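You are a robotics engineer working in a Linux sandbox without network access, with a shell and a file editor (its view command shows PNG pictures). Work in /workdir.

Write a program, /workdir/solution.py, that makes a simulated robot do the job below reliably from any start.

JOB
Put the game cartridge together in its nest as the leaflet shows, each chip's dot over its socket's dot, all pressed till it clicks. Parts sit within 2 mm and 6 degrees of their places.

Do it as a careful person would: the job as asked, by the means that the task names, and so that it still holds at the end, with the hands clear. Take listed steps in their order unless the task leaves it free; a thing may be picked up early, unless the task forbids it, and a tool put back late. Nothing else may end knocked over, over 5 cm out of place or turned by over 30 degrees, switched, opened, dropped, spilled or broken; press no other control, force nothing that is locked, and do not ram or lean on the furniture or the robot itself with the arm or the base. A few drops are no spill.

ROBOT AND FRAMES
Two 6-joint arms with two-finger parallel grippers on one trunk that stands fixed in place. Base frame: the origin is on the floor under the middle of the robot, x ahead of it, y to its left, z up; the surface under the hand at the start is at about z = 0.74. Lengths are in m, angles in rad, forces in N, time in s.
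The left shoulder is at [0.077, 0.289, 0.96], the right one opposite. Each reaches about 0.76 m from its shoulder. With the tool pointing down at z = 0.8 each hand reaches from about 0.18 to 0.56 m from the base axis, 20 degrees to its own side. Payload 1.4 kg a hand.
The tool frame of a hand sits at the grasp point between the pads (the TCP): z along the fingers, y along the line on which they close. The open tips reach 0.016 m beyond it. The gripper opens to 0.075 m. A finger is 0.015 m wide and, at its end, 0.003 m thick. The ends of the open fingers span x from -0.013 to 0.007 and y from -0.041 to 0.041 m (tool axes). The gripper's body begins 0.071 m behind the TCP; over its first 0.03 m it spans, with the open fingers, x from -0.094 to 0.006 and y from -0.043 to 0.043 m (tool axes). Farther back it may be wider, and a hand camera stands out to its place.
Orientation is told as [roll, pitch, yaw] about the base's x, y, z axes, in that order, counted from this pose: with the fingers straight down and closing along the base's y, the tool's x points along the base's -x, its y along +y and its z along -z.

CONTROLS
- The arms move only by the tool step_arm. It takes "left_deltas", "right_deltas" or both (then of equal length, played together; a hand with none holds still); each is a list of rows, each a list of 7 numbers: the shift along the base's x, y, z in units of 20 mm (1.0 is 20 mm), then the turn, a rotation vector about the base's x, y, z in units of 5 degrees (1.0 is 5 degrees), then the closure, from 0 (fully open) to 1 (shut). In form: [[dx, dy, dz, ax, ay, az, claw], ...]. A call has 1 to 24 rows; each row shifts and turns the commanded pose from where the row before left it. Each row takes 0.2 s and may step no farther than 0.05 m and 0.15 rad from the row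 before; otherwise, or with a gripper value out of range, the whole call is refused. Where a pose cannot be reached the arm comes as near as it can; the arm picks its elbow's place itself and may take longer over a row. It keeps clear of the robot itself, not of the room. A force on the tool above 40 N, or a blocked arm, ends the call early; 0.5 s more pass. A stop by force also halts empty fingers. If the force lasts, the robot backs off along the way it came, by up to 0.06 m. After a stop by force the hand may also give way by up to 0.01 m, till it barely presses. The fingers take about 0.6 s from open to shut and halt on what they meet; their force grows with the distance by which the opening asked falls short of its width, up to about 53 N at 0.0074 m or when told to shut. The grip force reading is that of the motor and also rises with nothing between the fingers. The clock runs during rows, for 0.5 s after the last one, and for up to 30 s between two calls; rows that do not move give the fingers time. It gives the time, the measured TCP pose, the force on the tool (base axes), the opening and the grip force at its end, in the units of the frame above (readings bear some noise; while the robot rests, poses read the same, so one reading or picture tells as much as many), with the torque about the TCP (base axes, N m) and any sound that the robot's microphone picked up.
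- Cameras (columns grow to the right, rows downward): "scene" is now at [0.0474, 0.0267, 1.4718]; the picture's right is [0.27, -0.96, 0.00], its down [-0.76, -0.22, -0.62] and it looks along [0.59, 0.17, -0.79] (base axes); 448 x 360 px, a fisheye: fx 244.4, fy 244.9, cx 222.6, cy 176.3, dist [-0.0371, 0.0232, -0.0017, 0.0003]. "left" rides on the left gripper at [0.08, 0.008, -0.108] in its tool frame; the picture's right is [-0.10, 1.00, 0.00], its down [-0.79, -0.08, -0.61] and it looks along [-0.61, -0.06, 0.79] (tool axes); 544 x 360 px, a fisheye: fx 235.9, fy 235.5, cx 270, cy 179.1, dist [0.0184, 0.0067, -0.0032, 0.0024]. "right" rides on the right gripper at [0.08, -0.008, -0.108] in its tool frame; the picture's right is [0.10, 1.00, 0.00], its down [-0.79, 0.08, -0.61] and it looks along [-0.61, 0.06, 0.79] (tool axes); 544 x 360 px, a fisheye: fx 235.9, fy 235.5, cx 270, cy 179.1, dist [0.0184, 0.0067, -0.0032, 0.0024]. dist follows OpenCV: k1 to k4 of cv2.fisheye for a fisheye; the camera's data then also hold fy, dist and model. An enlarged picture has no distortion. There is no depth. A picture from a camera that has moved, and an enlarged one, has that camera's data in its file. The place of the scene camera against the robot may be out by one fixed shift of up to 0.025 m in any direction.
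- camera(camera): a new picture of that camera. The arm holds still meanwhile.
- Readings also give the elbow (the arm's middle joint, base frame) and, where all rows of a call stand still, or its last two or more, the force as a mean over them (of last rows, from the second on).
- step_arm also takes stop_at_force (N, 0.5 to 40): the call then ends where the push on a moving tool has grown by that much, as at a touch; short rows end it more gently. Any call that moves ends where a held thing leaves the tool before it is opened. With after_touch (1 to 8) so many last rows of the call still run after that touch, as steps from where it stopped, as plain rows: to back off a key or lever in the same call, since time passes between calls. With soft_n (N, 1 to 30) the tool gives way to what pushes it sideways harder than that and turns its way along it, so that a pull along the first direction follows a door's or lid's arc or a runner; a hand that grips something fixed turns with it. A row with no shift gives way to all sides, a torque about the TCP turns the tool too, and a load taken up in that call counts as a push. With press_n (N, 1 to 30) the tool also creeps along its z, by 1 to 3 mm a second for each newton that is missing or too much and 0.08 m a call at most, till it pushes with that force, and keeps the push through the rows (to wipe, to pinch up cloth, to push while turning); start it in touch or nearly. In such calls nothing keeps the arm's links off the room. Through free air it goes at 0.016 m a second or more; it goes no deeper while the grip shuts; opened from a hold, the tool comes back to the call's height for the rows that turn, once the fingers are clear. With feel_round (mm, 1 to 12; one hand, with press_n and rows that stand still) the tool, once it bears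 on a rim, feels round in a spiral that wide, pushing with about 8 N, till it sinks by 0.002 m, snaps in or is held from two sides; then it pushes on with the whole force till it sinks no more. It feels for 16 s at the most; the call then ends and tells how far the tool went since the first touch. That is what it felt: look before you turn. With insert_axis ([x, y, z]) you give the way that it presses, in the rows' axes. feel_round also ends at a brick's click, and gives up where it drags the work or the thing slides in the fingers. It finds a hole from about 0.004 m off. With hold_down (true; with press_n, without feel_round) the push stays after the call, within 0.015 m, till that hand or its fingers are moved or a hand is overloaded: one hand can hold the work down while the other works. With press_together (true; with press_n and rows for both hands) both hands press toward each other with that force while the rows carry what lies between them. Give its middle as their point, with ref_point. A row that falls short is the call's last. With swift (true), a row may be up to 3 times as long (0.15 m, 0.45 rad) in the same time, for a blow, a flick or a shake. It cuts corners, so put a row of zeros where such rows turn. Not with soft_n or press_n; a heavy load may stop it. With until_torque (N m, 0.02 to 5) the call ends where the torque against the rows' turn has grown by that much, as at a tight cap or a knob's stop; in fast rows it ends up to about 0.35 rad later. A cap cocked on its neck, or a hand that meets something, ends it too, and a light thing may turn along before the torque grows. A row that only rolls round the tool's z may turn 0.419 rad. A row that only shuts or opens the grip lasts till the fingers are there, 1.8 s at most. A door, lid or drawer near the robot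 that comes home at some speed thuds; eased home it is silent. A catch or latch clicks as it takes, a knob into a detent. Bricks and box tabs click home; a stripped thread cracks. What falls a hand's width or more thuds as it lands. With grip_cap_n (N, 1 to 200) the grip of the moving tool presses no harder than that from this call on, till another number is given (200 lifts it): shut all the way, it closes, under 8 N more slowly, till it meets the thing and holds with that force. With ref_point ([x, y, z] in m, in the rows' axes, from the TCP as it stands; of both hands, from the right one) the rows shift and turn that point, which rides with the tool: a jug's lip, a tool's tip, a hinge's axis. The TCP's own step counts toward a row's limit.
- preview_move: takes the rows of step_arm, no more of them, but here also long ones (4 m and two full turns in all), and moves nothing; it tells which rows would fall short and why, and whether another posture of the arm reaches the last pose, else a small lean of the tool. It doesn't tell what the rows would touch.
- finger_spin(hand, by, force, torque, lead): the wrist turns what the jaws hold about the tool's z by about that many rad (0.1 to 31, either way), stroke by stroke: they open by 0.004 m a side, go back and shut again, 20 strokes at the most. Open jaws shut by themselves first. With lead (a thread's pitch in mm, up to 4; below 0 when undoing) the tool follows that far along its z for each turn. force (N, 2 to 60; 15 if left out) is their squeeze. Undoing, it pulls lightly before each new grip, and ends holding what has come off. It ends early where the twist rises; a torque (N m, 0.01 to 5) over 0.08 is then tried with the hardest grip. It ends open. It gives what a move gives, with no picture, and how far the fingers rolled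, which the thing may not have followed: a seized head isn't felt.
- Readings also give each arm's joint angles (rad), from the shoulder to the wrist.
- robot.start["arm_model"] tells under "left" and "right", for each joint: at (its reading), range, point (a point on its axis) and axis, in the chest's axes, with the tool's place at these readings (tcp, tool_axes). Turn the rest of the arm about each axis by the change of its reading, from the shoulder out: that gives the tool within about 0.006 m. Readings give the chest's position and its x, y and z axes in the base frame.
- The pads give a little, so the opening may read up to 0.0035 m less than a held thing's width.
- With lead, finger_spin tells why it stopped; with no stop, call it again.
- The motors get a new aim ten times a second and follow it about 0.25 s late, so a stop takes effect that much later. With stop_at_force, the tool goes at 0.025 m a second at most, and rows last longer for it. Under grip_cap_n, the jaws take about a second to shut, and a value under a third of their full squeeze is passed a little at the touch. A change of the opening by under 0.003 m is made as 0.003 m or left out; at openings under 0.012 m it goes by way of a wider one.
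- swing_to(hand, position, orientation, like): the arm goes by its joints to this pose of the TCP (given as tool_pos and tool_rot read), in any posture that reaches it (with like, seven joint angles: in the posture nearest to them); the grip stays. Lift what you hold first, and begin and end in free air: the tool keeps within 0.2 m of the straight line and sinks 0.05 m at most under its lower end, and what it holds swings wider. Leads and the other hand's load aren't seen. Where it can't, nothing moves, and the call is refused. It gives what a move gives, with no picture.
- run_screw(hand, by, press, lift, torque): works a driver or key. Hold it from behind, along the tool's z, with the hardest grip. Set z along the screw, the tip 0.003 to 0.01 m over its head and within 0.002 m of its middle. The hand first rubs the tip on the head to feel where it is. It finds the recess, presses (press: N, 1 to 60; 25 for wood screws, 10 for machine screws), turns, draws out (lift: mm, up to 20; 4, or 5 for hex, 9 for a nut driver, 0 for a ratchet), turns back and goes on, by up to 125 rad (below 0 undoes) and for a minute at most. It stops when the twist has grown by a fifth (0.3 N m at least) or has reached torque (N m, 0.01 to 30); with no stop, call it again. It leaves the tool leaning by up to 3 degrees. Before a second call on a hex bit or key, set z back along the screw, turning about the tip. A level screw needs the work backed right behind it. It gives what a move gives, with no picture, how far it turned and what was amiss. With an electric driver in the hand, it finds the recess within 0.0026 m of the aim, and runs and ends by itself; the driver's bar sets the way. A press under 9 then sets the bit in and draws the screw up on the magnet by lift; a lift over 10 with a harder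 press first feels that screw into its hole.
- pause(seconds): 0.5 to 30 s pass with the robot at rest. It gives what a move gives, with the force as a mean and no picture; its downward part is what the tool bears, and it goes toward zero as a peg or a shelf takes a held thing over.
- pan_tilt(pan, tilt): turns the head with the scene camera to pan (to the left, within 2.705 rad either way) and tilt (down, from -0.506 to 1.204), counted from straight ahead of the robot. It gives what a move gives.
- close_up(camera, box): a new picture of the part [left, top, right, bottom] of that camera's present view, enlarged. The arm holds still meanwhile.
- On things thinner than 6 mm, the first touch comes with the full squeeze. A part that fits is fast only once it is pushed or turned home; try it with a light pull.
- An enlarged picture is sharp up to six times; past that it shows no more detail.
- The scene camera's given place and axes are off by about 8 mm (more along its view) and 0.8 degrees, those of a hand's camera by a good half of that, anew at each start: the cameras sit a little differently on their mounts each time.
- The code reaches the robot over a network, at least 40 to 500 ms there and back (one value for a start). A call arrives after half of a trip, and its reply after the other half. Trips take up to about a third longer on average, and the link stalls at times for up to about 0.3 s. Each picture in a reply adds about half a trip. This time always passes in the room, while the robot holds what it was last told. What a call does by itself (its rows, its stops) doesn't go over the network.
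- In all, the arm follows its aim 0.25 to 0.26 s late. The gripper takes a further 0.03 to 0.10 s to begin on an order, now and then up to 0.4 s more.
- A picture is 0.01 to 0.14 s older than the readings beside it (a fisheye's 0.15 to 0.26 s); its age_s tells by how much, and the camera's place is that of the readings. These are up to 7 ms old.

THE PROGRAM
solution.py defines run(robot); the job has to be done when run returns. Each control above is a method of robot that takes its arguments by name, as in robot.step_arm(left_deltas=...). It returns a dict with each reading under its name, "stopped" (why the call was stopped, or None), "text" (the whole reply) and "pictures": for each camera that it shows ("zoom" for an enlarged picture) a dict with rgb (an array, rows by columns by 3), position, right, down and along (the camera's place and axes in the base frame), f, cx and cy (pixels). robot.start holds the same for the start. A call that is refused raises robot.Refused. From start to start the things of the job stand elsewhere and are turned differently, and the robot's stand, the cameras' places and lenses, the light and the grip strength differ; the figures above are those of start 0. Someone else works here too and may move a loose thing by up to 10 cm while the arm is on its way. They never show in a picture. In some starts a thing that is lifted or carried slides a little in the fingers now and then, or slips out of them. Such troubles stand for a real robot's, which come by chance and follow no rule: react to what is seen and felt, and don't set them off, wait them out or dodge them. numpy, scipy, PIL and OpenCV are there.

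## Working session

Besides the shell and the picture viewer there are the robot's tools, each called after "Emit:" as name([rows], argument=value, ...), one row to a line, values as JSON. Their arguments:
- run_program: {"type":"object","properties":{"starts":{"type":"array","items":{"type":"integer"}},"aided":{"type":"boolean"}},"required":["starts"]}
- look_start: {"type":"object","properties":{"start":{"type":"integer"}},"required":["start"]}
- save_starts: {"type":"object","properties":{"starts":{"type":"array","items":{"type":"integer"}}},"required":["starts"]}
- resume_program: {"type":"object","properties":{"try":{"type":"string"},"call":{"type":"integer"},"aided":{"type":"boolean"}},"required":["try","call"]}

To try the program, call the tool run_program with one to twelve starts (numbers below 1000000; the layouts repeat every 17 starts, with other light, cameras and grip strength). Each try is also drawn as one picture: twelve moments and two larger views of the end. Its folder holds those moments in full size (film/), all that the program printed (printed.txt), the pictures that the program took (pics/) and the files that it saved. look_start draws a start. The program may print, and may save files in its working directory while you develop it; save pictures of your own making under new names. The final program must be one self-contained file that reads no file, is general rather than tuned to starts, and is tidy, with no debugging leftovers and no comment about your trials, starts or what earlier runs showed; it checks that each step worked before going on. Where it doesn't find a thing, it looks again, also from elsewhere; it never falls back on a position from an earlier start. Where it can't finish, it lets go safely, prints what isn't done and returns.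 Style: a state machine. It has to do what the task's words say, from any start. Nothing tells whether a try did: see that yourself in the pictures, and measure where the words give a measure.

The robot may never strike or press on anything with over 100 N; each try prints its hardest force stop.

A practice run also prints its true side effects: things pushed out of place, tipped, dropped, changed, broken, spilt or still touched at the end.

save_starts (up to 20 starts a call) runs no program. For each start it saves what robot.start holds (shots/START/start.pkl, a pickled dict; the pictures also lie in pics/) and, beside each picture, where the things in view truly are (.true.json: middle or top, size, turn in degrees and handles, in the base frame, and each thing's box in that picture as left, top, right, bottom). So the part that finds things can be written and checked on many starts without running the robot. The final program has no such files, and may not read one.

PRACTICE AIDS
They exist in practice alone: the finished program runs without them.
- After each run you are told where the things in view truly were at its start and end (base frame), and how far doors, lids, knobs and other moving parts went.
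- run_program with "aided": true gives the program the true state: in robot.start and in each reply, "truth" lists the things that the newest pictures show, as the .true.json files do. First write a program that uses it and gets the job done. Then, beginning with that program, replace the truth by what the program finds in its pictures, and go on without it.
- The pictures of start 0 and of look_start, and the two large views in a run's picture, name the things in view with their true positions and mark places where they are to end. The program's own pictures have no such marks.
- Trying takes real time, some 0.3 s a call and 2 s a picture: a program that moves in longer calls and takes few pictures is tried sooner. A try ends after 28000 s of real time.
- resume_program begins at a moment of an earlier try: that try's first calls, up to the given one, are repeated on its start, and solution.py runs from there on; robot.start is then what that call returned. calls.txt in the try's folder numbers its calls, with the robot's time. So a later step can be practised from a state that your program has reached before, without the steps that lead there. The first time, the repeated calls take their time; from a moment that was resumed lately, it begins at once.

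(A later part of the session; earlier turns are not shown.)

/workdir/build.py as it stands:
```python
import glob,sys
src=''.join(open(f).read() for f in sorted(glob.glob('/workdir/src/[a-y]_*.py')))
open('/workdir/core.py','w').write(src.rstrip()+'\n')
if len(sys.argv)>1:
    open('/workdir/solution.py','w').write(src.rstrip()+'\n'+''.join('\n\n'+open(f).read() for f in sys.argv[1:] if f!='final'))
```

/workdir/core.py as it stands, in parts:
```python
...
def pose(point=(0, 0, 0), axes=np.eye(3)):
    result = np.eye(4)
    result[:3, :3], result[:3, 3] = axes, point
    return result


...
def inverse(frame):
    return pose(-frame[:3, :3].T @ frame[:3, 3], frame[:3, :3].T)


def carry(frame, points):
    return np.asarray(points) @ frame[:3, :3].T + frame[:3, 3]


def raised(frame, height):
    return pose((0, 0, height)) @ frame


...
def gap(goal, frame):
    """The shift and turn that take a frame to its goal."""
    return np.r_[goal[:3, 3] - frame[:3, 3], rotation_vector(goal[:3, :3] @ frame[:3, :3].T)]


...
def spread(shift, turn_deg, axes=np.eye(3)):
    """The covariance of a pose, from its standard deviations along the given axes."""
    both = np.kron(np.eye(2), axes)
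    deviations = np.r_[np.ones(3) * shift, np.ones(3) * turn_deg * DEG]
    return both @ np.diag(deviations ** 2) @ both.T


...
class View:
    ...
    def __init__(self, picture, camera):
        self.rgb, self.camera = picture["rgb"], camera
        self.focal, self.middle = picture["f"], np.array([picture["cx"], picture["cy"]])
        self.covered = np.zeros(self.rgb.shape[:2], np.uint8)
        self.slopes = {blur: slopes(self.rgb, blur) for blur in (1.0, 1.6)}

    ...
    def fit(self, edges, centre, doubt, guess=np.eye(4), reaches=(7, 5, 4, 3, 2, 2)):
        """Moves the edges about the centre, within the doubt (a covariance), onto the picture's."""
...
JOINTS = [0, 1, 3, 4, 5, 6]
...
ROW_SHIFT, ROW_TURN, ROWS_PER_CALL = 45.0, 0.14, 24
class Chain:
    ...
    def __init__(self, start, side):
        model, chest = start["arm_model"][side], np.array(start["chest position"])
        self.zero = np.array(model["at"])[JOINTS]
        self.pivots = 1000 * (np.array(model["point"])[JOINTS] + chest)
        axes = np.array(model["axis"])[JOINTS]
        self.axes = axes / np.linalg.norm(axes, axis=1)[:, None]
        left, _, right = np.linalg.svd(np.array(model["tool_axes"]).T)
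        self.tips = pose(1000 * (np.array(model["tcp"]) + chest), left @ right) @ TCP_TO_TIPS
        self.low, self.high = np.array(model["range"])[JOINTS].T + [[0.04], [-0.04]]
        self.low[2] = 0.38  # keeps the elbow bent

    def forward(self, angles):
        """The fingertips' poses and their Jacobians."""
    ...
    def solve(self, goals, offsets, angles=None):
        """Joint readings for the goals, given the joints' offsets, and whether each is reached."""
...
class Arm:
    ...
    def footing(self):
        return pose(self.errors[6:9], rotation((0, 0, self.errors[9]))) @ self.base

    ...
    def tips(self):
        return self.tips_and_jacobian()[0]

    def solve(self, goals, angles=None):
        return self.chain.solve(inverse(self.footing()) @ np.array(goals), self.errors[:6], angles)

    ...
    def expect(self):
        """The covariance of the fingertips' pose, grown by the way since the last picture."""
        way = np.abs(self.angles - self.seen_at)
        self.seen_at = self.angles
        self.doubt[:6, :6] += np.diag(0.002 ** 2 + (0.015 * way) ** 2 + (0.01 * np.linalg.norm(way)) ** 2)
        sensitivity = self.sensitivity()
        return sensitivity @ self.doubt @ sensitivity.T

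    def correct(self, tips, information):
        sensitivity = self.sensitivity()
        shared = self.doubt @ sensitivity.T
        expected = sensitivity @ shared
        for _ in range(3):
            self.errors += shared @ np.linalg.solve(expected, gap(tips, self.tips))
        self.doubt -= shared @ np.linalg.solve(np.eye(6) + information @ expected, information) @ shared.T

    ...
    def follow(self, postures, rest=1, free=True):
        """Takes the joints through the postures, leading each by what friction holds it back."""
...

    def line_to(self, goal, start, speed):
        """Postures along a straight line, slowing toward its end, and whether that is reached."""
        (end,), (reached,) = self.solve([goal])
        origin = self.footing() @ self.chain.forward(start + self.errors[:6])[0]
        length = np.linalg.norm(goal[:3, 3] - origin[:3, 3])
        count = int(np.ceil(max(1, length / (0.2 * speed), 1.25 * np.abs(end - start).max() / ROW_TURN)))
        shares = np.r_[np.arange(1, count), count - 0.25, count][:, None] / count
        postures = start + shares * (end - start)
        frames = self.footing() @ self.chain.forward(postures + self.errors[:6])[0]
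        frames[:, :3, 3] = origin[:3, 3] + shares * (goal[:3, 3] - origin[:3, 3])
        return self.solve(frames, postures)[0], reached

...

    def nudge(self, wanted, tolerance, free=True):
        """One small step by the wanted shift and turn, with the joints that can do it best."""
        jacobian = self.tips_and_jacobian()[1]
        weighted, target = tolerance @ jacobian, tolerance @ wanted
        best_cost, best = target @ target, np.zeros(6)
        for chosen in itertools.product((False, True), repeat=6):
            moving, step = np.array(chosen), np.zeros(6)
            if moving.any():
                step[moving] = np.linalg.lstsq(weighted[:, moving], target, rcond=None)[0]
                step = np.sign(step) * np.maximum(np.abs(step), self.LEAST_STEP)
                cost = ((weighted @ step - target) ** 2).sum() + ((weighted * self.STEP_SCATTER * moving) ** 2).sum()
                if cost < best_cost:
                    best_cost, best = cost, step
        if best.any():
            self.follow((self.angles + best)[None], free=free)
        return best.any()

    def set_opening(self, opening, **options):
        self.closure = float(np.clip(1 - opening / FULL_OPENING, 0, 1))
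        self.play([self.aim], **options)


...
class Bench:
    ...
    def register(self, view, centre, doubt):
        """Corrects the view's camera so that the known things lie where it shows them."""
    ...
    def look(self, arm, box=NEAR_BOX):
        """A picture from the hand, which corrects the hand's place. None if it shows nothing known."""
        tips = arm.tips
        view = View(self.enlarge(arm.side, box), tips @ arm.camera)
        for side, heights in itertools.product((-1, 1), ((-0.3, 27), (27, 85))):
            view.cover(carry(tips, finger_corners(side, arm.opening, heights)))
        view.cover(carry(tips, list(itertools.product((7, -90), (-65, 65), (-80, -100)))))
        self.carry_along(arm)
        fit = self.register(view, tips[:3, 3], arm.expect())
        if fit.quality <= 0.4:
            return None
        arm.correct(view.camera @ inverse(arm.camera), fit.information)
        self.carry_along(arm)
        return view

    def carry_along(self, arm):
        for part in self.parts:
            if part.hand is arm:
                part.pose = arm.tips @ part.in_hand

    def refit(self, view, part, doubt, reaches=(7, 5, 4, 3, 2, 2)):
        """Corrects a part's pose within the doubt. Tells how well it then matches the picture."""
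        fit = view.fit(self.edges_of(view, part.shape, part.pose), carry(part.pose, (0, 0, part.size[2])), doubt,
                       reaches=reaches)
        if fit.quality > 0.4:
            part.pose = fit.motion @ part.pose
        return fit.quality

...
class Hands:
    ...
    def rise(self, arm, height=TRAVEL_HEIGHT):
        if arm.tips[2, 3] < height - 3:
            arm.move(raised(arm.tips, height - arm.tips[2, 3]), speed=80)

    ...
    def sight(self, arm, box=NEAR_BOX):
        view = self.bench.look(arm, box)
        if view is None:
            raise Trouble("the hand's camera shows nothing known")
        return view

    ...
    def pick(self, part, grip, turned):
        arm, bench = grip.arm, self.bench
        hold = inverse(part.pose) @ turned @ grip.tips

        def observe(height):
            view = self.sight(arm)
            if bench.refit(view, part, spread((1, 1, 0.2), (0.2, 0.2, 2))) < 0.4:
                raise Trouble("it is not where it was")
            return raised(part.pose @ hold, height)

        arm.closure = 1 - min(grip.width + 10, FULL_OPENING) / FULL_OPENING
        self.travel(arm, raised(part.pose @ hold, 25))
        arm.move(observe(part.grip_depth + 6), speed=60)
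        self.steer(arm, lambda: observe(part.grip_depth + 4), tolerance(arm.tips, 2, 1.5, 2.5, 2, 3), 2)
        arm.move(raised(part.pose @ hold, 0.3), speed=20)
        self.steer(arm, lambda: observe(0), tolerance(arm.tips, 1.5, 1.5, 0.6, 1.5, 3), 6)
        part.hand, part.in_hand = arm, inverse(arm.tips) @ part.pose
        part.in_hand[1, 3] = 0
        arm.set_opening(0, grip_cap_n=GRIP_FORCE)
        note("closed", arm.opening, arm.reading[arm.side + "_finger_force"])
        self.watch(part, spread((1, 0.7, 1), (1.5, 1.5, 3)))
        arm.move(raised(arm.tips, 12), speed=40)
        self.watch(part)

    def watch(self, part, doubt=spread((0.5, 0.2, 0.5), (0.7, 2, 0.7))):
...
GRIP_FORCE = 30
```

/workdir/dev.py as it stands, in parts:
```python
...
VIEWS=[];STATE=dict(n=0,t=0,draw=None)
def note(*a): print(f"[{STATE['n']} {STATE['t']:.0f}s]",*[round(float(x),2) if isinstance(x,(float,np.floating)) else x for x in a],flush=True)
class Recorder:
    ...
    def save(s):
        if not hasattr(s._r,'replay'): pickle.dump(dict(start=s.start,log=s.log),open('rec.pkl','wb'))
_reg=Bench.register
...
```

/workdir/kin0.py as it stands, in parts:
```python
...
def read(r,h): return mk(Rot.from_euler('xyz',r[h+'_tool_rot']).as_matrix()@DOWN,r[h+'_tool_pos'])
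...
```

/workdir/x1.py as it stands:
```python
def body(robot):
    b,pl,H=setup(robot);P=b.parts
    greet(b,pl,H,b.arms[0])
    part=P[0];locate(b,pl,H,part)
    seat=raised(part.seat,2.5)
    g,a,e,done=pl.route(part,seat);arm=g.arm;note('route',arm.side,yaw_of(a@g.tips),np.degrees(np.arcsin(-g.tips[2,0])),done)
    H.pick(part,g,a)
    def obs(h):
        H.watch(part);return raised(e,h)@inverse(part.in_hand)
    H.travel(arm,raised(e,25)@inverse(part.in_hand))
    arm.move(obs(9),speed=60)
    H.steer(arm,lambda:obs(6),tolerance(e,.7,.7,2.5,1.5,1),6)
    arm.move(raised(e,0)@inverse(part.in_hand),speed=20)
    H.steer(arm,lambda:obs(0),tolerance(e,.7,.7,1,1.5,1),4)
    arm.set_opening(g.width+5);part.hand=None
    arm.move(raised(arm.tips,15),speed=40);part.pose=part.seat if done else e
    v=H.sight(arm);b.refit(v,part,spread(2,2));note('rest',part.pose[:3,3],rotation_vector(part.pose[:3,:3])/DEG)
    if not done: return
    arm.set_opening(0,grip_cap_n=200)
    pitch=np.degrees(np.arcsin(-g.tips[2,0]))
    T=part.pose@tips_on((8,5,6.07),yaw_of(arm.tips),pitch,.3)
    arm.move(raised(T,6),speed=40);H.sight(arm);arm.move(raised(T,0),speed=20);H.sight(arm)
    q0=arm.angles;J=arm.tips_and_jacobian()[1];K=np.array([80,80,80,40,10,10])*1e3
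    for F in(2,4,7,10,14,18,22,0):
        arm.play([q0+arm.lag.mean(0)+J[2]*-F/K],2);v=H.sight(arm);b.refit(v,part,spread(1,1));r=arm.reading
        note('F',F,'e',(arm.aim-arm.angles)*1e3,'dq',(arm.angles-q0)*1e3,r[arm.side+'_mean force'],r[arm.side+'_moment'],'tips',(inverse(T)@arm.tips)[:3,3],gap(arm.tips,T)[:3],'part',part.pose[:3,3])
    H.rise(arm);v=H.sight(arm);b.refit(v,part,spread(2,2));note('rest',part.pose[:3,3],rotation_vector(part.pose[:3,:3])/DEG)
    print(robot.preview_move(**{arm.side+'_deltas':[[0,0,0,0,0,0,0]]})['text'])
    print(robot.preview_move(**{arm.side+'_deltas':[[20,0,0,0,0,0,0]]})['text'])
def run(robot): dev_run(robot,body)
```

```bash
cd /workdir; cat > ed.py <<'E'
def rep(f,a,b,n=1):
    f=f if '/' in f or f.endswith('.py') else [x for x in __import__('glob').glob('/workdir/src/'+f+'_*.py')][0]
    s=open(f).read();assert s.count(a)>=1,('missing',f,a[:60]);assert n==0 or s.count(a)==n,('count',s.count(a),a[:60]);open(f,'w').write(s.replace(a,b))
def between(f,a,b,new):
    f=f if '/' in f or f.endswith('.py') else [x for x in __import__('glob').glob('/workdir/src/'+f+'_*.py')][0]
    s=open(f).read();i=s.index(a);j=s.index(b,i) if b else len(s);open(f,'w').write(s[:i]+new+s[j:])
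E
python3 - <<'E'
from ed import *
between('d','    def line_to(','    def nudge(','''    def way_to(self, goal, end, speed):
        """Postures up to the end: along a straight line, or, for a swing, at its height."""
        start, origin = self.angles, self.tips
        way = gap(goal, origin)
        count = int(np.ceil(max(1, np.linalg.norm(way[:3]) / (0.2 * speed), 1.25 * np.abs(end - start).max() / ROW_TURN)))
        shares = np.r_[np.arange(1, count), count - 0.25, count][:, None] / count
        postures, line = start + shares * (end - start), origin[:3, 3] + shares * way[:3]
        frames = self.footing() @ self.chain.forward(postures + self.errors[:6])[0]
        frames[:, :3, 3] = line
        straight, reached = self.solve(frames, postures)
        if reached.all() and np.linalg.norm(way[3:]) < 0.3:
            return straight
        lifting = np.array([0, 1, 0, -1, 0, 0])
        for _ in range(3):
            frames, jacobians = self.chain.forward(postures + self.errors[:6])
            short = line[:, 2] - (self.footing() @ frames)[:, 2, 3]
            postures = postures + np.outer(short / (jacobians[:, 2] @ lifting), lifting)
        return np.clip(postures, self.chain.low, self.chain.high)

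    def move(self, goal, speed=150, free=True):
        """Tells whether the hand got to the goal. It stays where it is if that is out of reach."""
        (end,), (reached,) = self.solve([goal])
        return reached and self.follow(self.way_to(goal, end, speed), free=free)

''')
rep('d','''        self.low, self.high = np.array(model["range"])[JOINTS].T + [[0.04], [-0.04]]
        self.low[2] = 0.38''','''        self.low, self.high = np.array(model["range"])[JOINTS].T + [[0.03], [-0.03]]
        self.low[2] = 0.36''')
between('e','        fit = self.register(view, tips[:3, 3], arm.expect())','    def carry_along','''        fit = self.register(view, tips[:3, 3], arm.expect())
        view.registered = fit.quality > 0.4
        if view.registered:
            arm.correct(view.camera @ inverse(arm.camera), fit.information)
            self.carry_along(arm)
        return view

''')
rep('e',"which corrects the hand's place. None if it shows nothing known.","which corrects the hand's place if it shows known things.")
rep('c',"        self.covered = np.zeros","        self.registered = False\n        self.covered = np.zeros")
rep('g',"        if view is None:","        if not view.registered:")
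between('g','        part.hand, part.in_hand = arm, inverse','        arm.move(raised(arm.tips, 12)','''        arm.set_opening(0, grip_cap_n=GRIP_FORCE)
        before = part.pose
        quality = bench.refit(self.sight(arm), part, spread((1, 1, 0.3), (1, 1, 3)))
        part.hand, part.in_hand = arm, inverse(arm.tips) @ part.pose
        note("closed", arm.opening, arm.reading[arm.side + "_finger_force"], quality, gap(part.pose, before) * U, "grip", gap(arm.tips, part.pose @ hold) * U, part.in_hand[1, 3])
''')
rep('g','''        view = self.sight(arm)
        axes =''','''        view = self.bench.look(arm)
        axes =''')
rep('g','''        if arm.tips[2, 3] < height - 3:
            arm.move(raised(arm.tips, height - arm.tips[2, 3]), speed=80)''','''        short = height - arm.tips[2, 3]
        for back in 0, 0.3, 0.6, 1:
            inward = arm.footing()[:3, :3] @ (arm.chain.pivots[0] - carry(inverse(arm.footing()), arm.tips[:3, 3])) * (1, 1, 0)
            if short < 3 or arm.move(pose((0, 0, short) + back * short * inward / np.linalg.norm(inward)) @ arm.tips, speed=80):
                return''')
rep('dev.py',"if not hasattr(s._r,'replay')","if not STATE['draw']")
rep('dev.py',"def note(*a): print(f\"[{STATE['n']} {STATE['t']:.0f}s]\",*[round(float(x),2) if isinstance(x,(float,np.floating)) else x for x in a],flush=True)",
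"""U=np.array([1,1,1,57.3,57.3,57.3]);LOG=[]
def note(*a):
    LOG.append(' '.join([f"[{STATE['n']} {STATE['t']:.0f}s]"]+[str(round(float(x),2) if isinstance(x,(float,np.floating)) else x) for x in a]))
    if STATE['draw'] or a[0] in('TROUBLE','STOPPED'): print(LOG[-1][:300 if STATE['draw'] else 120])""")
rep('dev.py',"open('rec.pkl','wb'))","open('rec.pkl','wb'));open('log.txt','w').write('\\n'.join(LOG)+'\\n')")
rep('x1.py',"print(robot.preview_move(**{arm.side+'_deltas':[[0,","note(robot.preview_move(**{arm.side+'_deltas':[[0,")
rep('x1.py',"print(robot.preview_move(**{arm.side+'_deltas':[[20,","note(robot.preview_move(**{arm.side+'_deltas':[[20,")
E
python3 build.py dev.py x1.py; python3 -c "import solution"
```

```text
(no output)
```

Emit:
run_program(starts=[0,10,9,4])

```text
start 0: the program ran to its end; ended at 72 s after 72 calls; force stops 0; side effects: none; picture: runs/008_start0/film.png
truly, at the start (base frame, m): cartridge board middle [0.395, 0.15, 0.763], turned 90.0 degrees; game chip middle [0.41, -0.115, 0.762], turned -90.0 degrees; save chip middle [0.34, -0.115, 0.762], turned 90.0 degrees; lock chip middle [0.27, -0.115, 0.762], turned 0.0 degrees; coin cell middle [0.375, -0.18, 0.759], turned -90.0 degrees; tin shield middle [0.305, -0.18, 0.759], turned -90.0 degrees; cartridge front shell middle [0.231, 0.008, 0.754], turned 46.0 degrees; cartridge back shell middle [0.36, 0.01, 0.76], turned -90.0 degrees; teal job tray middle [0.325, 0.01, 0.767], turned -90.0 degrees; leaflet middle [0.58, 0.01, 0.873], turned -90.0 degrees
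truly, at the end (base frame, m): cartridge board middle [0.36, 0.01, 0.763], turned -90.0 degrees; game chip middle [0.41, -0.115, 0.762], turned -90.0 degrees; save chip middle [0.34, -0.115, 0.762], turned 90.0 degrees; lock chip middle [0.27, -0.115, 0.762], turned 0.0 degrees; coin cell middle [0.375, -0.18, 0.759], turned -90.0 degrees; tin shield middle [0.305, -0.18, 0.759], turned -90.0 degrees; cartridge front shell middle [0.231, 0.008, 0.754], turned 46.0 degrees; cartridge back shell middle [0.36, 0.01, 0.76], turned -90.0 degrees; teal job tray middle [0.325, 0.01, 0.767], turned -90.0 degrees; leaflet middle [0.58, 0.01, 0.873], turned -90.0 degrees; white parts box inner wall middle [0.272, -0.7, 0.741], turned to 0.0 degrees (shut 90.0, open 0.0); white parts box wall top middle [0.272, -0.725, 0.741], turned to -0.0 degrees (shut 90.0, open 0.0); white parts box front wall middle [0.272, -0.751, 0.741], turned to -0.0 degrees (shut 90.0, open 0.0); white parts box right front ear middle [0.163, -0.749, 0.741], turned to -0.0 degrees (shut 90.0, open 0.0); white parts box left front ear middle [0.381, -0.749, 0.741], turned to -0.0 degrees (shut 90.0, open 0.0)
truly, parts that move: white parts box inner wall turns from 90 (shut) to 0 (open) degrees: 0 at the start, 0 to 0 on the way, 0 at the end; white parts box wall top turns from 90 (shut) to 0 (open) degrees: -0 at the start, -0 to -0 on the way, -0 at the end; white parts box front wall turns from 90 (shut) to 0 (open) degrees: -0 at the start, -0 to -0 on the way, -0 at the end; white parts box right front ear turns from 90 (shut) to 0 (open) degrees: -0 at the start, -0 to -0 on the way, -0 at the end; white parts box left front ear turns from 90 (shut) to 0 (open) degrees: -0 at the start, -0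 to -0 on the way, -0 at the end

start 10: the program ran to its end; ended at 65 s after 64 calls; force stops 0; side effects: none; picture: runs/008_start10/film.png
truly, at the start (base frame, m): cartridge board middle [0.445, 0.25, 0.763], turned 90.0 degrees; game chip middle [0.46, -0.015, 0.762], turned -90.0 degrees; save chip middle [0.39, -0.015, 0.762], turned 90.0 degrees; lock chip middle [0.32, -0.015, 0.762], turned 0.0 degrees; coin cell middle [0.425, -0.08, 0.759], turned -90.0 degrees; tin shield middle [0.355, -0.08, 0.759], turned -90.0 degrees; cartridge front shell middle [0.309, 0.304, 0.754], turned -36.0 degrees; white parts box inner wall middle [0.322, -0.6, 0.741], turned to 0.0 degrees (shut 90.0, open 0.0); white parts box wall top middle [0.322, -0.625, 0.741], turned to -0.0 degrees (shut 90.0, open 0.0); teal job tray middle [0.375, 0.11, 0.767], turned -90.0 degrees; cartridge back shell middle [0.41, 0.11, 0.76], turned -90.0 degrees; white parts box front wall middle [0.322, -0.651, 0.741], turned to -0.0 degrees (shut 90.0, open 0.0); white parts box right front ear middle [0.213, -0.648, 0.741], turned to -0.0 degrees (shut 90.0, open 0.0); white parts box left front ear middle [0.431, -0.648, 0.741], turned to -0.0 degrees (shut 90.0, open 0.0); leaflet middle [0.63, 0.11, 0.873], turned -90.0 degrees; white parts box middle [0.322, -0.75, 0.741], turned -180.0 degrees
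truly, at the end (base frame, m): cartridge board middle [0.41, 0.11, 0.763], turned -90.0 degrees; game chip middle [0.46, -0.015, 0.762], turned -90.0 degrees; save chip middle [0.39, -0.015, 0.762], turned 90.0 degrees; lock chip middle [0.32, -0.015, 0.762], turned 0.0 degrees; coin cell middle [0.425, -0.08, 0.759], turned -90.0 degrees; tin shield middle [0.355, -0.08, 0.759], turned -90.0 degrees; cartridge front shell middle [0.309, 0.304, 0.754], turned -36.0 degrees; cartridge back shell middle [0.41, 0.11, 0.76], turned -90.0 degrees; teal job tray middle [0.375, 0.11, 0.767], turned -90.0 degrees; leaflet middle [0.63, 0.11, 0.873], turned -90.0 degrees; white parts box inner wall middle [0.322, -0.6, 0.741], turned to 0.0 degrees (shut 90.0, open 0.0); white parts box wall top middle [0.322, -0.625, 0.741], turned to -0.0 degrees (shut 90.0, open 0.0); white parts box right front ear middle [0.213, -0.648, 0.741], turned to -0.0 degrees (shut 90.0, open 0.0); white parts box front wall middle [0.322, -0.651, 0.741], turned to -0.0 degrees (shut 90.0, open 0.0); white parts box left front ear middle [0.431, -0.648, 0.741], turned to -0.0 degrees (shut 90.0, open 0.0); white parts box right side middle [0.213, -0.75, 0.741], turned to 0.0 degrees (shut 90.0, open 0.0)
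truly, parts that move: white parts box inner wall turns from 90 (shut) to 0 (open) degrees: 0 at the start, 0 to 0 on the way, 0 at the end; white parts box wall top turns from 90 (shut) to 0 (open) degrees: -0 at the start, -0 to -0 on the way, -0 at the end; white parts box front wall turns from 90 (shut) to 0 (open) degrees: -0 at the start, -0 to -0 on the way, -0 at the end; white parts box right front ear turns from 90 (shut) to 0 (open) degrees: -0 at the start, -0 to -0 on the way, -0 at the end; white parts box left front ear turns from 90 (shut) to 0 (open) degrees: -0 at the start, -0 to -0 on the way, -0 at the end; white parts box right side turns from 90 (shut) to 0 (open) degrees: 0 at the start, 0 to 0 on the way, 0 at the end

start 9: the program ran to its end; ended at 67 s after 66 calls; force stops 0; side effects: none; picture: runs/008_start9/film.png
truly, at the start (base frame, m): cartridge board middle [0.495, 0.2, 0.763], turned 90.0 degrees; game chip middle [0.51, -0.065, 0.762], turned -90.0 degrees; save chip middle [0.44, -0.065, 0.762], turned 90.0 degrees; lock chip middle [0.37, -0.065, 0.762], turned 0.0 degrees; coin cell middle [0.475, -0.13, 0.759], turned -90.0 degrees; tin shield middle [0.405, -0.13, 0.759], turned -90.0 degrees; cartridge front shell middle [0.309, 0.164, 0.754], turned 148.0 degrees; white parts box inner wall middle [0.372, -0.65, 0.741], turned to 0.0 degrees (shut 90.0, open 0.0); teal job tray middle [0.425, 0.06, 0.767], turned -90.0 degrees; cartridge back shell middle [0.46, 0.06, 0.76], turned -90.0 degrees; white parts box wall top middle [0.372, -0.675, 0.741], turned to -0.0 degrees (shut 90.0, open 0.0); white parts box right front ear middle [0.263, -0.698, 0.741], turned to -0.0 degrees (shut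 90.0, open 0.0); white parts box front wall middle [0.372, -0.701, 0.741], turned to -0.0 degrees (shut 90.0, open 0.0); white parts box left front ear middle [0.481, -0.698, 0.741], turned to -0.0 degrees (shut 90.0, open 0.0); white parts box right side middle [0.263, -0.8, 0.741], turned to 0.0 degrees (shut 90.0, open 0.0); white parts box middle [0.372, -0.8, 0.741], turned -180.0 degrees
truly, at the end (base frame, m): cartridge board middle [0.46, 0.06, 0.763], turned -90.0 degrees; game chip middle [0.51, -0.065, 0.762], turned -90.0 degrees; save chip middle [0.44, -0.065, 0.762], turned 90.0 degrees; lock chip middle [0.37, -0.065, 0.762], turned 0.0 degrees; coin cell middle [0.475, -0.13, 0.759], turned -90.0 degrees; tin shield middle [0.405, -0.13, 0.759], turned -90.0 degrees; cartridge front shell middle [0.309, 0.164, 0.754], turned 148.0 degrees; cartridge back shell middle [0.46, 0.06, 0.76], turned -90.0 degrees; teal job tray middle [0.425, 0.06, 0.767], turned -90.0 degrees; leaflet middle [0.68, 0.06, 0.873], turned -90.0 degrees; white parts box inner wall middle [0.372, -0.65, 0.741], turned to 0.0 degrees (shut 90.0, open 0.0); white parts box wall top middle [0.372, -0.675, 0.741], turned to -0.0 degrees (shut 90.0, open 0.0); white parts box right front ear middle [0.263, -0.698, 0.741], turned to -0.0 degrees (shut 90.0, open 0.0); white parts box front wall middle [0.372, -0.701, 0.741], turned to -0.0 degrees (shut 90.0, open 0.0); white parts box left front ear middle [0.481, -0.698, 0.741], turned to -0.0 degrees (shut 90.0, open 0.0)
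truly, parts that move: white parts box inner wall turns from 90 (shut) to 0 (open) degrees: 0 at the start, 0 to 0 on the way, 0 at the end; white parts box wall top turns from 90 (shut) to 0 (open) degrees: -0 at the start, -0 to -0 on the way, -0 at the end; white parts box right front ear turns from 90 (shut) to 0 (open) degrees: -0 at the start, -0 to -0 on the way, -0 at the end; white parts box front wall turns from 90 (shut) to 0 (open) degrees: -0 at the start, -0 to -0 on the way, -0 at the end; white parts box left front ear turns from 90 (shut) to 0 (open) degrees: -0 at the start, -0 to -0 on the way, -0 at the end; white parts box right side turns from 90 (shut) to 0 (open) degrees: 0 at the start, 0 to 0 on the way, 0 at the end

start 4: the program ran to its end; ended at 63 s after 63 calls; force stops 0; side effects: none; picture: runs/008_start4/film.png
truly, at the start (base frame, m): cartridge board middle [0.545, 0.05, 0.763], turned 90.0 degrees; game chip middle [0.56, -0.215, 0.762], turned -90.0 degrees; save chip middle [0.49, -0.215, 0.762], turned 90.0 degrees; lock chip middle [0.42, -0.215, 0.762], turned 0.0 degrees; coin cell middle [0.525, -0.28, 0.759], turned -90.0 degrees; tin shield middle [0.455, -0.28, 0.759], turned -90.0 degrees; cartridge front shell middle [0.381, 0.026, 0.754], turned 138.0 degrees; teal job tray middle [0.475, -0.09, 0.767], turned -90.0 degrees; cartridge back shell middle [0.51, -0.09, 0.76], turned -90.0 degrees; leaflet middle [0.73, -0.09, 0.873], turned -90.0 degrees
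truly, at the end (base frame, m): cartridge board middle [0.441, 0.046, 0.758], turned 150.0 degrees; game chip middle [0.56, -0.215, 0.762], turned -90.0 degrees; save chip middle [0.49, -0.215, 0.762], turned 90.0 degrees; lock chip middle [0.42, -0.215, 0.762], turned 0.0 degrees; coin cell middle [0.525, -0.28, 0.759], turned -90.0 degrees; tin shield middle [0.455, -0.28, 0.759], turned -90.0 degrees; cartridge front shell middle [0.385, 0.02, 0.754], turned 138.0 degrees; teal job tray middle [0.475, -0.09, 0.767], turned -90.0 degrees; cartridge back shell middle [0.51, -0.09, 0.76], turned -90.0 degrees; leaflet middle [0.73, -0.09, 0.873], turned -90.0 degrees
[63 63s] TROUBLE the hand's camera shows nothing known
```

```bash
cd /workdir; for k in 0 9; do grep -v "reg q 0.[89]" runs/008_start$k/log.txt | tail -n +6 | cut -c1-260; done;  grep -v "reg q 0.[89]" runs/008_start4/log.txt | tail -n 24 | cut -c1-200
```

```text
[16 22s] steer [-0.13 -1.79  1.15 -0.1  -0.33 -1.02] 1.08
[18 24s] steer [ 0.04 -1.04  0.96  0.14 -0.39 -1.04] 0.76
[20 25s] steer [-0.19  0.43 -1.62  0.14 -0.16 -0.02] 2.73
[22 27s] steer [-1.66  1.07 -0.5   0.32  0.27 -0.19] 1.58
[24 28s] steer [ 0.07  0.29 -0.28  0.12 -0.06  0.15] 0.52
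[26 30s] closed 50.0 31.0 0.91 [-0.01 -0.01  0.03 -0.    0.19  0.02] grip [ 0.02 -0.26  0.27 -0.14 -0.2  -0.23] 0.02
[28 32s]   reg q 0.0 0 [ 0.  0.  0. -0. -0. -0.] sd [1.1 0.9 0.9]
[28 32s] watch 0.92 [ 0.02  0.01 -0.04 -0.04  0.02  0.  ] [ 36.41 138.97  23.94]
[32 40s]   reg q 0.71 412 [ 4.37  1.24 -3.75 -0.1   0.08  0.24] sd [13.3 13.7 12.9]
[32 40s] watch 0.89 [ 0.02 -0.01 -0.    0.17  0.08  0.08] [ 2.64 -0.3  38.96]
[34 42s]   reg q 0.77 352 [-0.04  0.48  0.17  0.14  0.05 -0.25] sd [1. 1. 1.]
[34 42s] watch 0.85 [-0.09  0.01  0.13 -0.06 -0.1  -0.01] [ 0.6  -1.08 24.1 ]
[34 42s] steer [-0.6   1.07 -4.1   0.29 -0.1   0.02] 2.41
[36 43s]   reg q 0.78 350 [ 0.03 -0.04  0.01  0.    0.01  0.16] sd [0.9 1.  0.9]
[36 43s] watch 0.85 [-0.02 -0.01  0.02  0.06 -0.02 -0.  ] [ 0.75 -1.11 23.66]
[36 43s] steer [-0.76  1.11 -3.66  0.3  -0.24  0.37] 2.46
[38 45s]   reg q 0.74 370 [-0.17 -0.31  0.04  0.01 -0.02 -0.2 ] sd [0.9 1.  0.9]
[38 45s] watch 0.87 [ 0.03  0.01 -0.04 -0.06  0.04  0.01] [ 0.3  -0.53 22.14]
[38 45s] steer [-0.31  0.53 -2.14  0.08 -0.31  0.41] 1.31
[40 46s]   reg q 0.77 353 [-0.3   0.29 -0.9   0.08  0.08 -0.02] sd [0.9 1.  0.9]
[40 46s] watch 0.85 [-0.02  0.    0.04 -0.02 -0.02 -0.01] [-0.09 -0.54 22.01]
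[40 46s] steer [ 0.09  0.54 -2.01  0.1  -0.3  -0.03] 1.14
[42 48s] watch 0.85 [ 0.04 -0.02 -0.07  0.08  0.03  0.01] [ 0.58 -0.47 15.57]
[42 48s] steer [-0.58  0.47 -1.57  0.15 -0.04 -0.11] 1.9
[44 49s] watch 0.88 [-0.03 -0.02  0.06  0.12 -0.01  0.03] [ 0.3  -0.2  14.71]
[44 49s] steer [-0.3   0.2  -0.71  0.17 -0.19 -0.06] 0.9
[47 52s] rest [ 0.03  0.03 11.61] [ 0.02 -0.03 -0.05]
[54 59s] F 2 e [-3.22  6.9   7.79 -4.91 -4.67 -0.55] dq [ 2. -2.  0.  0. -2.  0.] [0.34, -0.9, 3.11] [-0.03, 0.05, 0.0] tips [-1.4  -0.19 -1.14] [-0.19 -1.4   1.14] part [ 0.01  0.07 11.51]
[56 60s] F 4 e [-3.22 17.   12.76 -4.46 -8.69 -0.5 ] dq [ 2. -2.  0. -2. -4.  0.] [1.78, -1.89, 4.09] [-0.04, 0.07, -0.01] tips [-1.39 -0.16 -1.06] [-0.16 -1.39  1.06] part [ 0.03  0.06 11.45]
[58 62s] F 7 e [ -3.22  30.14  20.23  -8.77 -16.74  -0.43] dq [ 2.  0.  0.  0. -5.  0.] [-0.11, -0.12, 5.28] [0.02, -0.02, 0.01] tips [-1.41 -0.13 -0.98] [-0.13 -1.41  0.98] part [ 0.05  0.05 11.39]
[60 64s] F 10 e [ -3.22  45.28  25.69  -7.09 -21.78  -0.35] dq [ 2.  0.  2. -4. -9.  0.] [0.52, -1.26, 8.66] [0.14, -0.05, -0.03] tips [-1.69 -0.29 -0.98] [-0.29 -1.69  0.98] part [ 0.06  0.02 11.38]
[62 65s] F 14 e [ -3.22  63.47  33.65  -8.17 -31.83  -0.26] dq [  2.   2.   4.  -6. -11.   0.] [0.13, -0.78, 11.05] [-0.02, -0.02, -0.01] tips [-2.01 -0.58 -0.87] [-0.58 -2.01  0.87] part [ 0.06 -0.   11.33]
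[64 67s] F 18 e [ -3.22  83.65  40.6   -8.26 -43.89  -0.16] dq [  2.   2.   7.  -9. -11.   0.] [2.58, -3.19, 16.16] [-0.05, 0.02, 0.01] tips [-2.01 -0.56 -0.8 ] [-0.56 -2.01  0.8 ] part [ 0.06 -0.01 11.29]
[66 68s] F 22 e [ -3.22 101.84  51.55 -13.35 -54.94  -0.07] dq [  2.   4.   6.  -7. -12.   0.] [-0.68, 0.25, 18.37] [-0.06, -0.1, -0.01] tips [-2.03 -0.54 -0.75] [-0.54 -2.03  0.75] part [ 0.07 -0.02 11.26]
[68 70s] F 0 e [-1.22 -2.19  0.81 -1.37  4.36 -0.59] dq [ 0. -3.  2. -2. -5.  0.] [-0.23, -0.7, 3.33] [-0.08, 0.01, -0.01] tips [-1.94 -0.53 -0.93] [-0.53 -1.94  0.93] part [ 0.08  0.08 11.36]
[70 72s] rest [ 0.05  0.23 11.57] [ 0.39  0.8  -0.18]
[71 72s] every row is in reach
[72 72s] left hand would fall short: row 1 (row 1: the arm can't take that pose from this posture; short by 0.295 m and 0.0 rad; no clear posture reaches the last pose from here)
[16 21s] steer [-1.07  0.27 -1.8  -0.21  0.27 -0.08] 3.1
[18 22s] steer [-1.37  0.24 -1.54 -0.2   0.39 -0.09] 2.74
[20 23s] steer [-1.23  0.11 -1.08 -0.21  0.26 -0.87] 2.01
[22 25s] steer [-0.56 -1.53 -0.33 -1.2   0.35  0.22] 1.48
[24 26s] steer [-0.14  0.25 -0.36 -1.22  0.37  0.54] 1.07
[26 28s] closed 50.0 31.2 0.91 [ 0.01 -0.   -0.   -0.02 -0.1  -0.04] grip [ 0.01 -0.35  0.33  1.22 -0.2  -0.24] 0.01
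[28 30s]   reg q 0.0 0 [ 0.  0.  0. -0. -0. -0.] sd [1. 1. 1.]
[28 30s] watch 0.91 [-0.01  0.    0.01  0.   -0.01  0.  ] [ 34.94 142.33  22.39]
[32 38s]   reg q 0.78 380 [-0.32 -1.46 -2.53 -0.72  0.17 -0.52] sd [12.9 14.4 14.5]
[32 38s] watch 0.88 [ 0.05 -0.01 -0.05  0.03  0.1   0.02] [-2.53 -4.17 40.54]
[34 40s]   reg q 0.73 403 [-1.64 -2.35 -0.1  -0.05  0.16 -0.4 ] sd [1.  1.1 1.1]
[34 40s] watch 0.87 [-0.04  0.01  0.06 -0.03 -0.07 -0.01] [ 0.54 -3.02 23.07]
[34 40s] steer [-0.54  3.02 -3.07  0.15 -0.04  0.18] 4.56
[36 42s] watch 0.88 [-0.01 -0.    0.01 -0.01 -0.01  0.  ] [ 0.08 -0.37 19.46]
[36 42s] steer [-0.07  0.37  0.53 -0.68 -0.07 -0.31] 0.8
[38 43s] watch 0.91 [-0.02  0.01  0.04 -0.06 -0.03 -0.01] [ 0.06 -0.54 14.85]
[38 43s] steer [-0.06  0.54 -0.85 -0.18  0.17 -0.  ] 1.16
[41 46s] rest [ 0.05  0.05 11.6 ] [ 0.06 -0.13  0.11]
[48 53s] F 2 e [-0.34 15.76 -8.24  6.35 -1.93 -2.01] dq [ 0. -6. 10. -9. -3.  0.] [1.77, -1.55, 1.59] [0.03, 0.02, -0.03] tips [-0.56  2.36 -1.35] [ 2.35 -0.58  1.36] part [-0.02  0.05 11.46]
[50 55s] F 4 e [-2.34 27.52 -2.53  3.33 -9.36 -1.9 ] dq [ 2. -6. 10. -7. -3.  0.] [0.69, -0.92, 3.16] [0.02, 0.03, 0.0] tips [-0.55  2.34 -1.33] [ 2.33 -0.56  1.33] part [-0.03  0.08 11.45]
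[52 56s] F 7 e [ -2.34  45.16   4.04   3.79 -18.52  -1.75] dq [ 2. -6. 12. -9. -5.  0.] [1.2, -0.83, 5.57] [0.0, 0.01, 0.04] tips [-0.55  2.33 -1.28] [ 2.32 -0.57  1.28] part [-0.04  0.09 11.42]
[54 58s] F 10 e [ -0.34  60.79  14.61  -0.75 -29.67  -1.59] dq [ 0. -4. 10. -6. -5.  0.] [-2.76, 1.5, 7.9] [-0.03, -0.01, 0.0] tips [-0.53  2.32 -1.25] [ 2.31 -0.55  1.26] part [-0.05  0.08 11.39]
[56 60s] F 14 e [ -0.34  75.31  38.03 -11.8  -41.55  -2.38] dq [ 0.  5. -2.  3. -8.  1.] [-3.75, 2.2, 11.82] [-0.02, -0.11, -0.06] tips [-0.94  2.1  -1.12] [ 2.09 -0.96  1.12] part [-0.12 -0.01 11.28]
[58 61s] F 18 e [ -2.34 102.82  38.45  -8.85 -56.42  -1.17] dq [ 2.  1.  9. -2. -8.  0.] [1.18, -0.29, 15.11] [-0.05, -0.04, -0.01] tips [-0.96  2.06 -1.14] [ 2.05 -0.97  1.15] part [-0.15 -0.03 11.3 ]
[60 62s] F 22 e [ -2.34 124.33  51.87 -12.9  -71.29  -1.95] dq [ 2.  3.  7.  0. -8.  1.] [-0.39, 0.65, 19.13] [-0.02, -0.11, -0.01] tips [-0.98  2.04 -1.12] [ 2.03 -1.    1.12] part [-0.16 -0.04 11.3 ]
[62 64s] F 0 e [-0.34  0.01 -5.95  0.37  5.51 -2.12] dq [ 0. -2.  2. -2. -3.  0.] [4.73, -3.8, 2.57] [0.0, -0.03, 0.0] tips [-0.91  2.06 -1.33] [ 2.05 -0.93  1.34] part [-0.15  0.01 11.35]
[64 66s] rest [-0.06  0.1  11.6 ] [0.24 0.04 0.17]
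[65 66s] every row is in reach
[66 66s] left hand would fall short: row 1 (row 1: joint 4 at its end (1 is at the shoulder); short by 0.376 m and 0.0 rad; no clear posture reaches the last pose from here)
[46 50s] steer [ -2.95  -0.12 -12.14   0.46  -0.57   0.04] 6.45
[48 51s]   reg q 0.58 106 [ 0.2   0.99 -0.01  0.08  0.02  0.11] sd [1.2 1.2 1.2]
[48 51s] watch 0.86 [ 0.01 -0.   -0.01  0.    0.    0.  ] [-71.74 139.67  17.79]
[48 51s] steer [ -3.2    0.36 -11.74   0.47  -1.07   0.18] 6.62
[50 52s]   reg q 0.56 97 [-0.3  -0.46  0.25 -0.07  0.03 -0.06] sd [1.2 1.2 1.2]
[50 52s] watch 0.85 [-0.01 -0.    0.01 -0.    0.    0.  ] [-71.55 139.1   18.14]
[50 52s] steer [ -3.38   0.9  -12.07  -0.08  -1.23   0.13] 7.0
[52 54s]   reg q 0.59 129 [-0.07 -0.4   0.51 -0.08 -0.04 -0.02] sd [1.2 1.2 1.2]
[52 54s] watch 0.85 [ 0.    0.   -0.01  0.   -0.01 -0.01] [-70.61 137.49  17.55]
[52 54s] steer [ -4.38   2.55 -17.56   0.58  -0.12   0.1 ] 19.0
[54 56s]   reg q 0.59 126 [ 0.43  0.01  0.58 -0.05 -0.1   0.03] sd [1.2 1.2 1.2]
[54 56s] watch 0.85 [ 0. -0.  0.  0.  0.  0.] [-70.44 137.02  17.6 ]
[54 56s] steer [ -4.53   3.01 -17.59   0.51  -0.49   0.13] 19.24
[56 57s]   reg q 0.56 114 [-0.56 -0.35  0.17 -0.02  0.04 -0.06] sd [1.2 1.2 1.2]
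[56 57s] watch 0.85 [ 0.01 -0.   -0.01  0.    0.01  0.01] [-69.84 136.66  17.69]
[56 57s] steer [ -5.09   3.36 -17.64   0.2   -1.15   0.22] 19.69
[58 58s]   reg q 0.45 145 [-0.35  1.14 -0.03  0.15  0.03  0.02] sd [1.3 1.3 1.3]
[58 58s] watch 0.84 [-0.01  0.    0.01 -0.03 -0.01 -0.01] [-69.85 136.92  18.32]
[58 58s] steer [ -5.18   3.17 -18.41   1.47   0.7    0.26] 20.38
[60 59s]   reg q 0.57 150 [-0.06 -0.86  0.68 -0.11 -0.06 -0.06] sd [1.2 1.2 1.2]
[60 59s] watch 0.85 [-0.   -0.    0.    0.01 -0.    0.  ] [-68.96 135.25  17.24]
[60 59s] steer [ -6.02   4.86 -17.3    1.92  -0.08   0.19] 20.58
[63 63s]   reg q 0.26 786 [-1.37  0.11 -6.24  0.07  0.29 -0.01] sd [1.2 1.2 1.2]
[63 63s] TROUBLE the hand's camera shows nothing known
```

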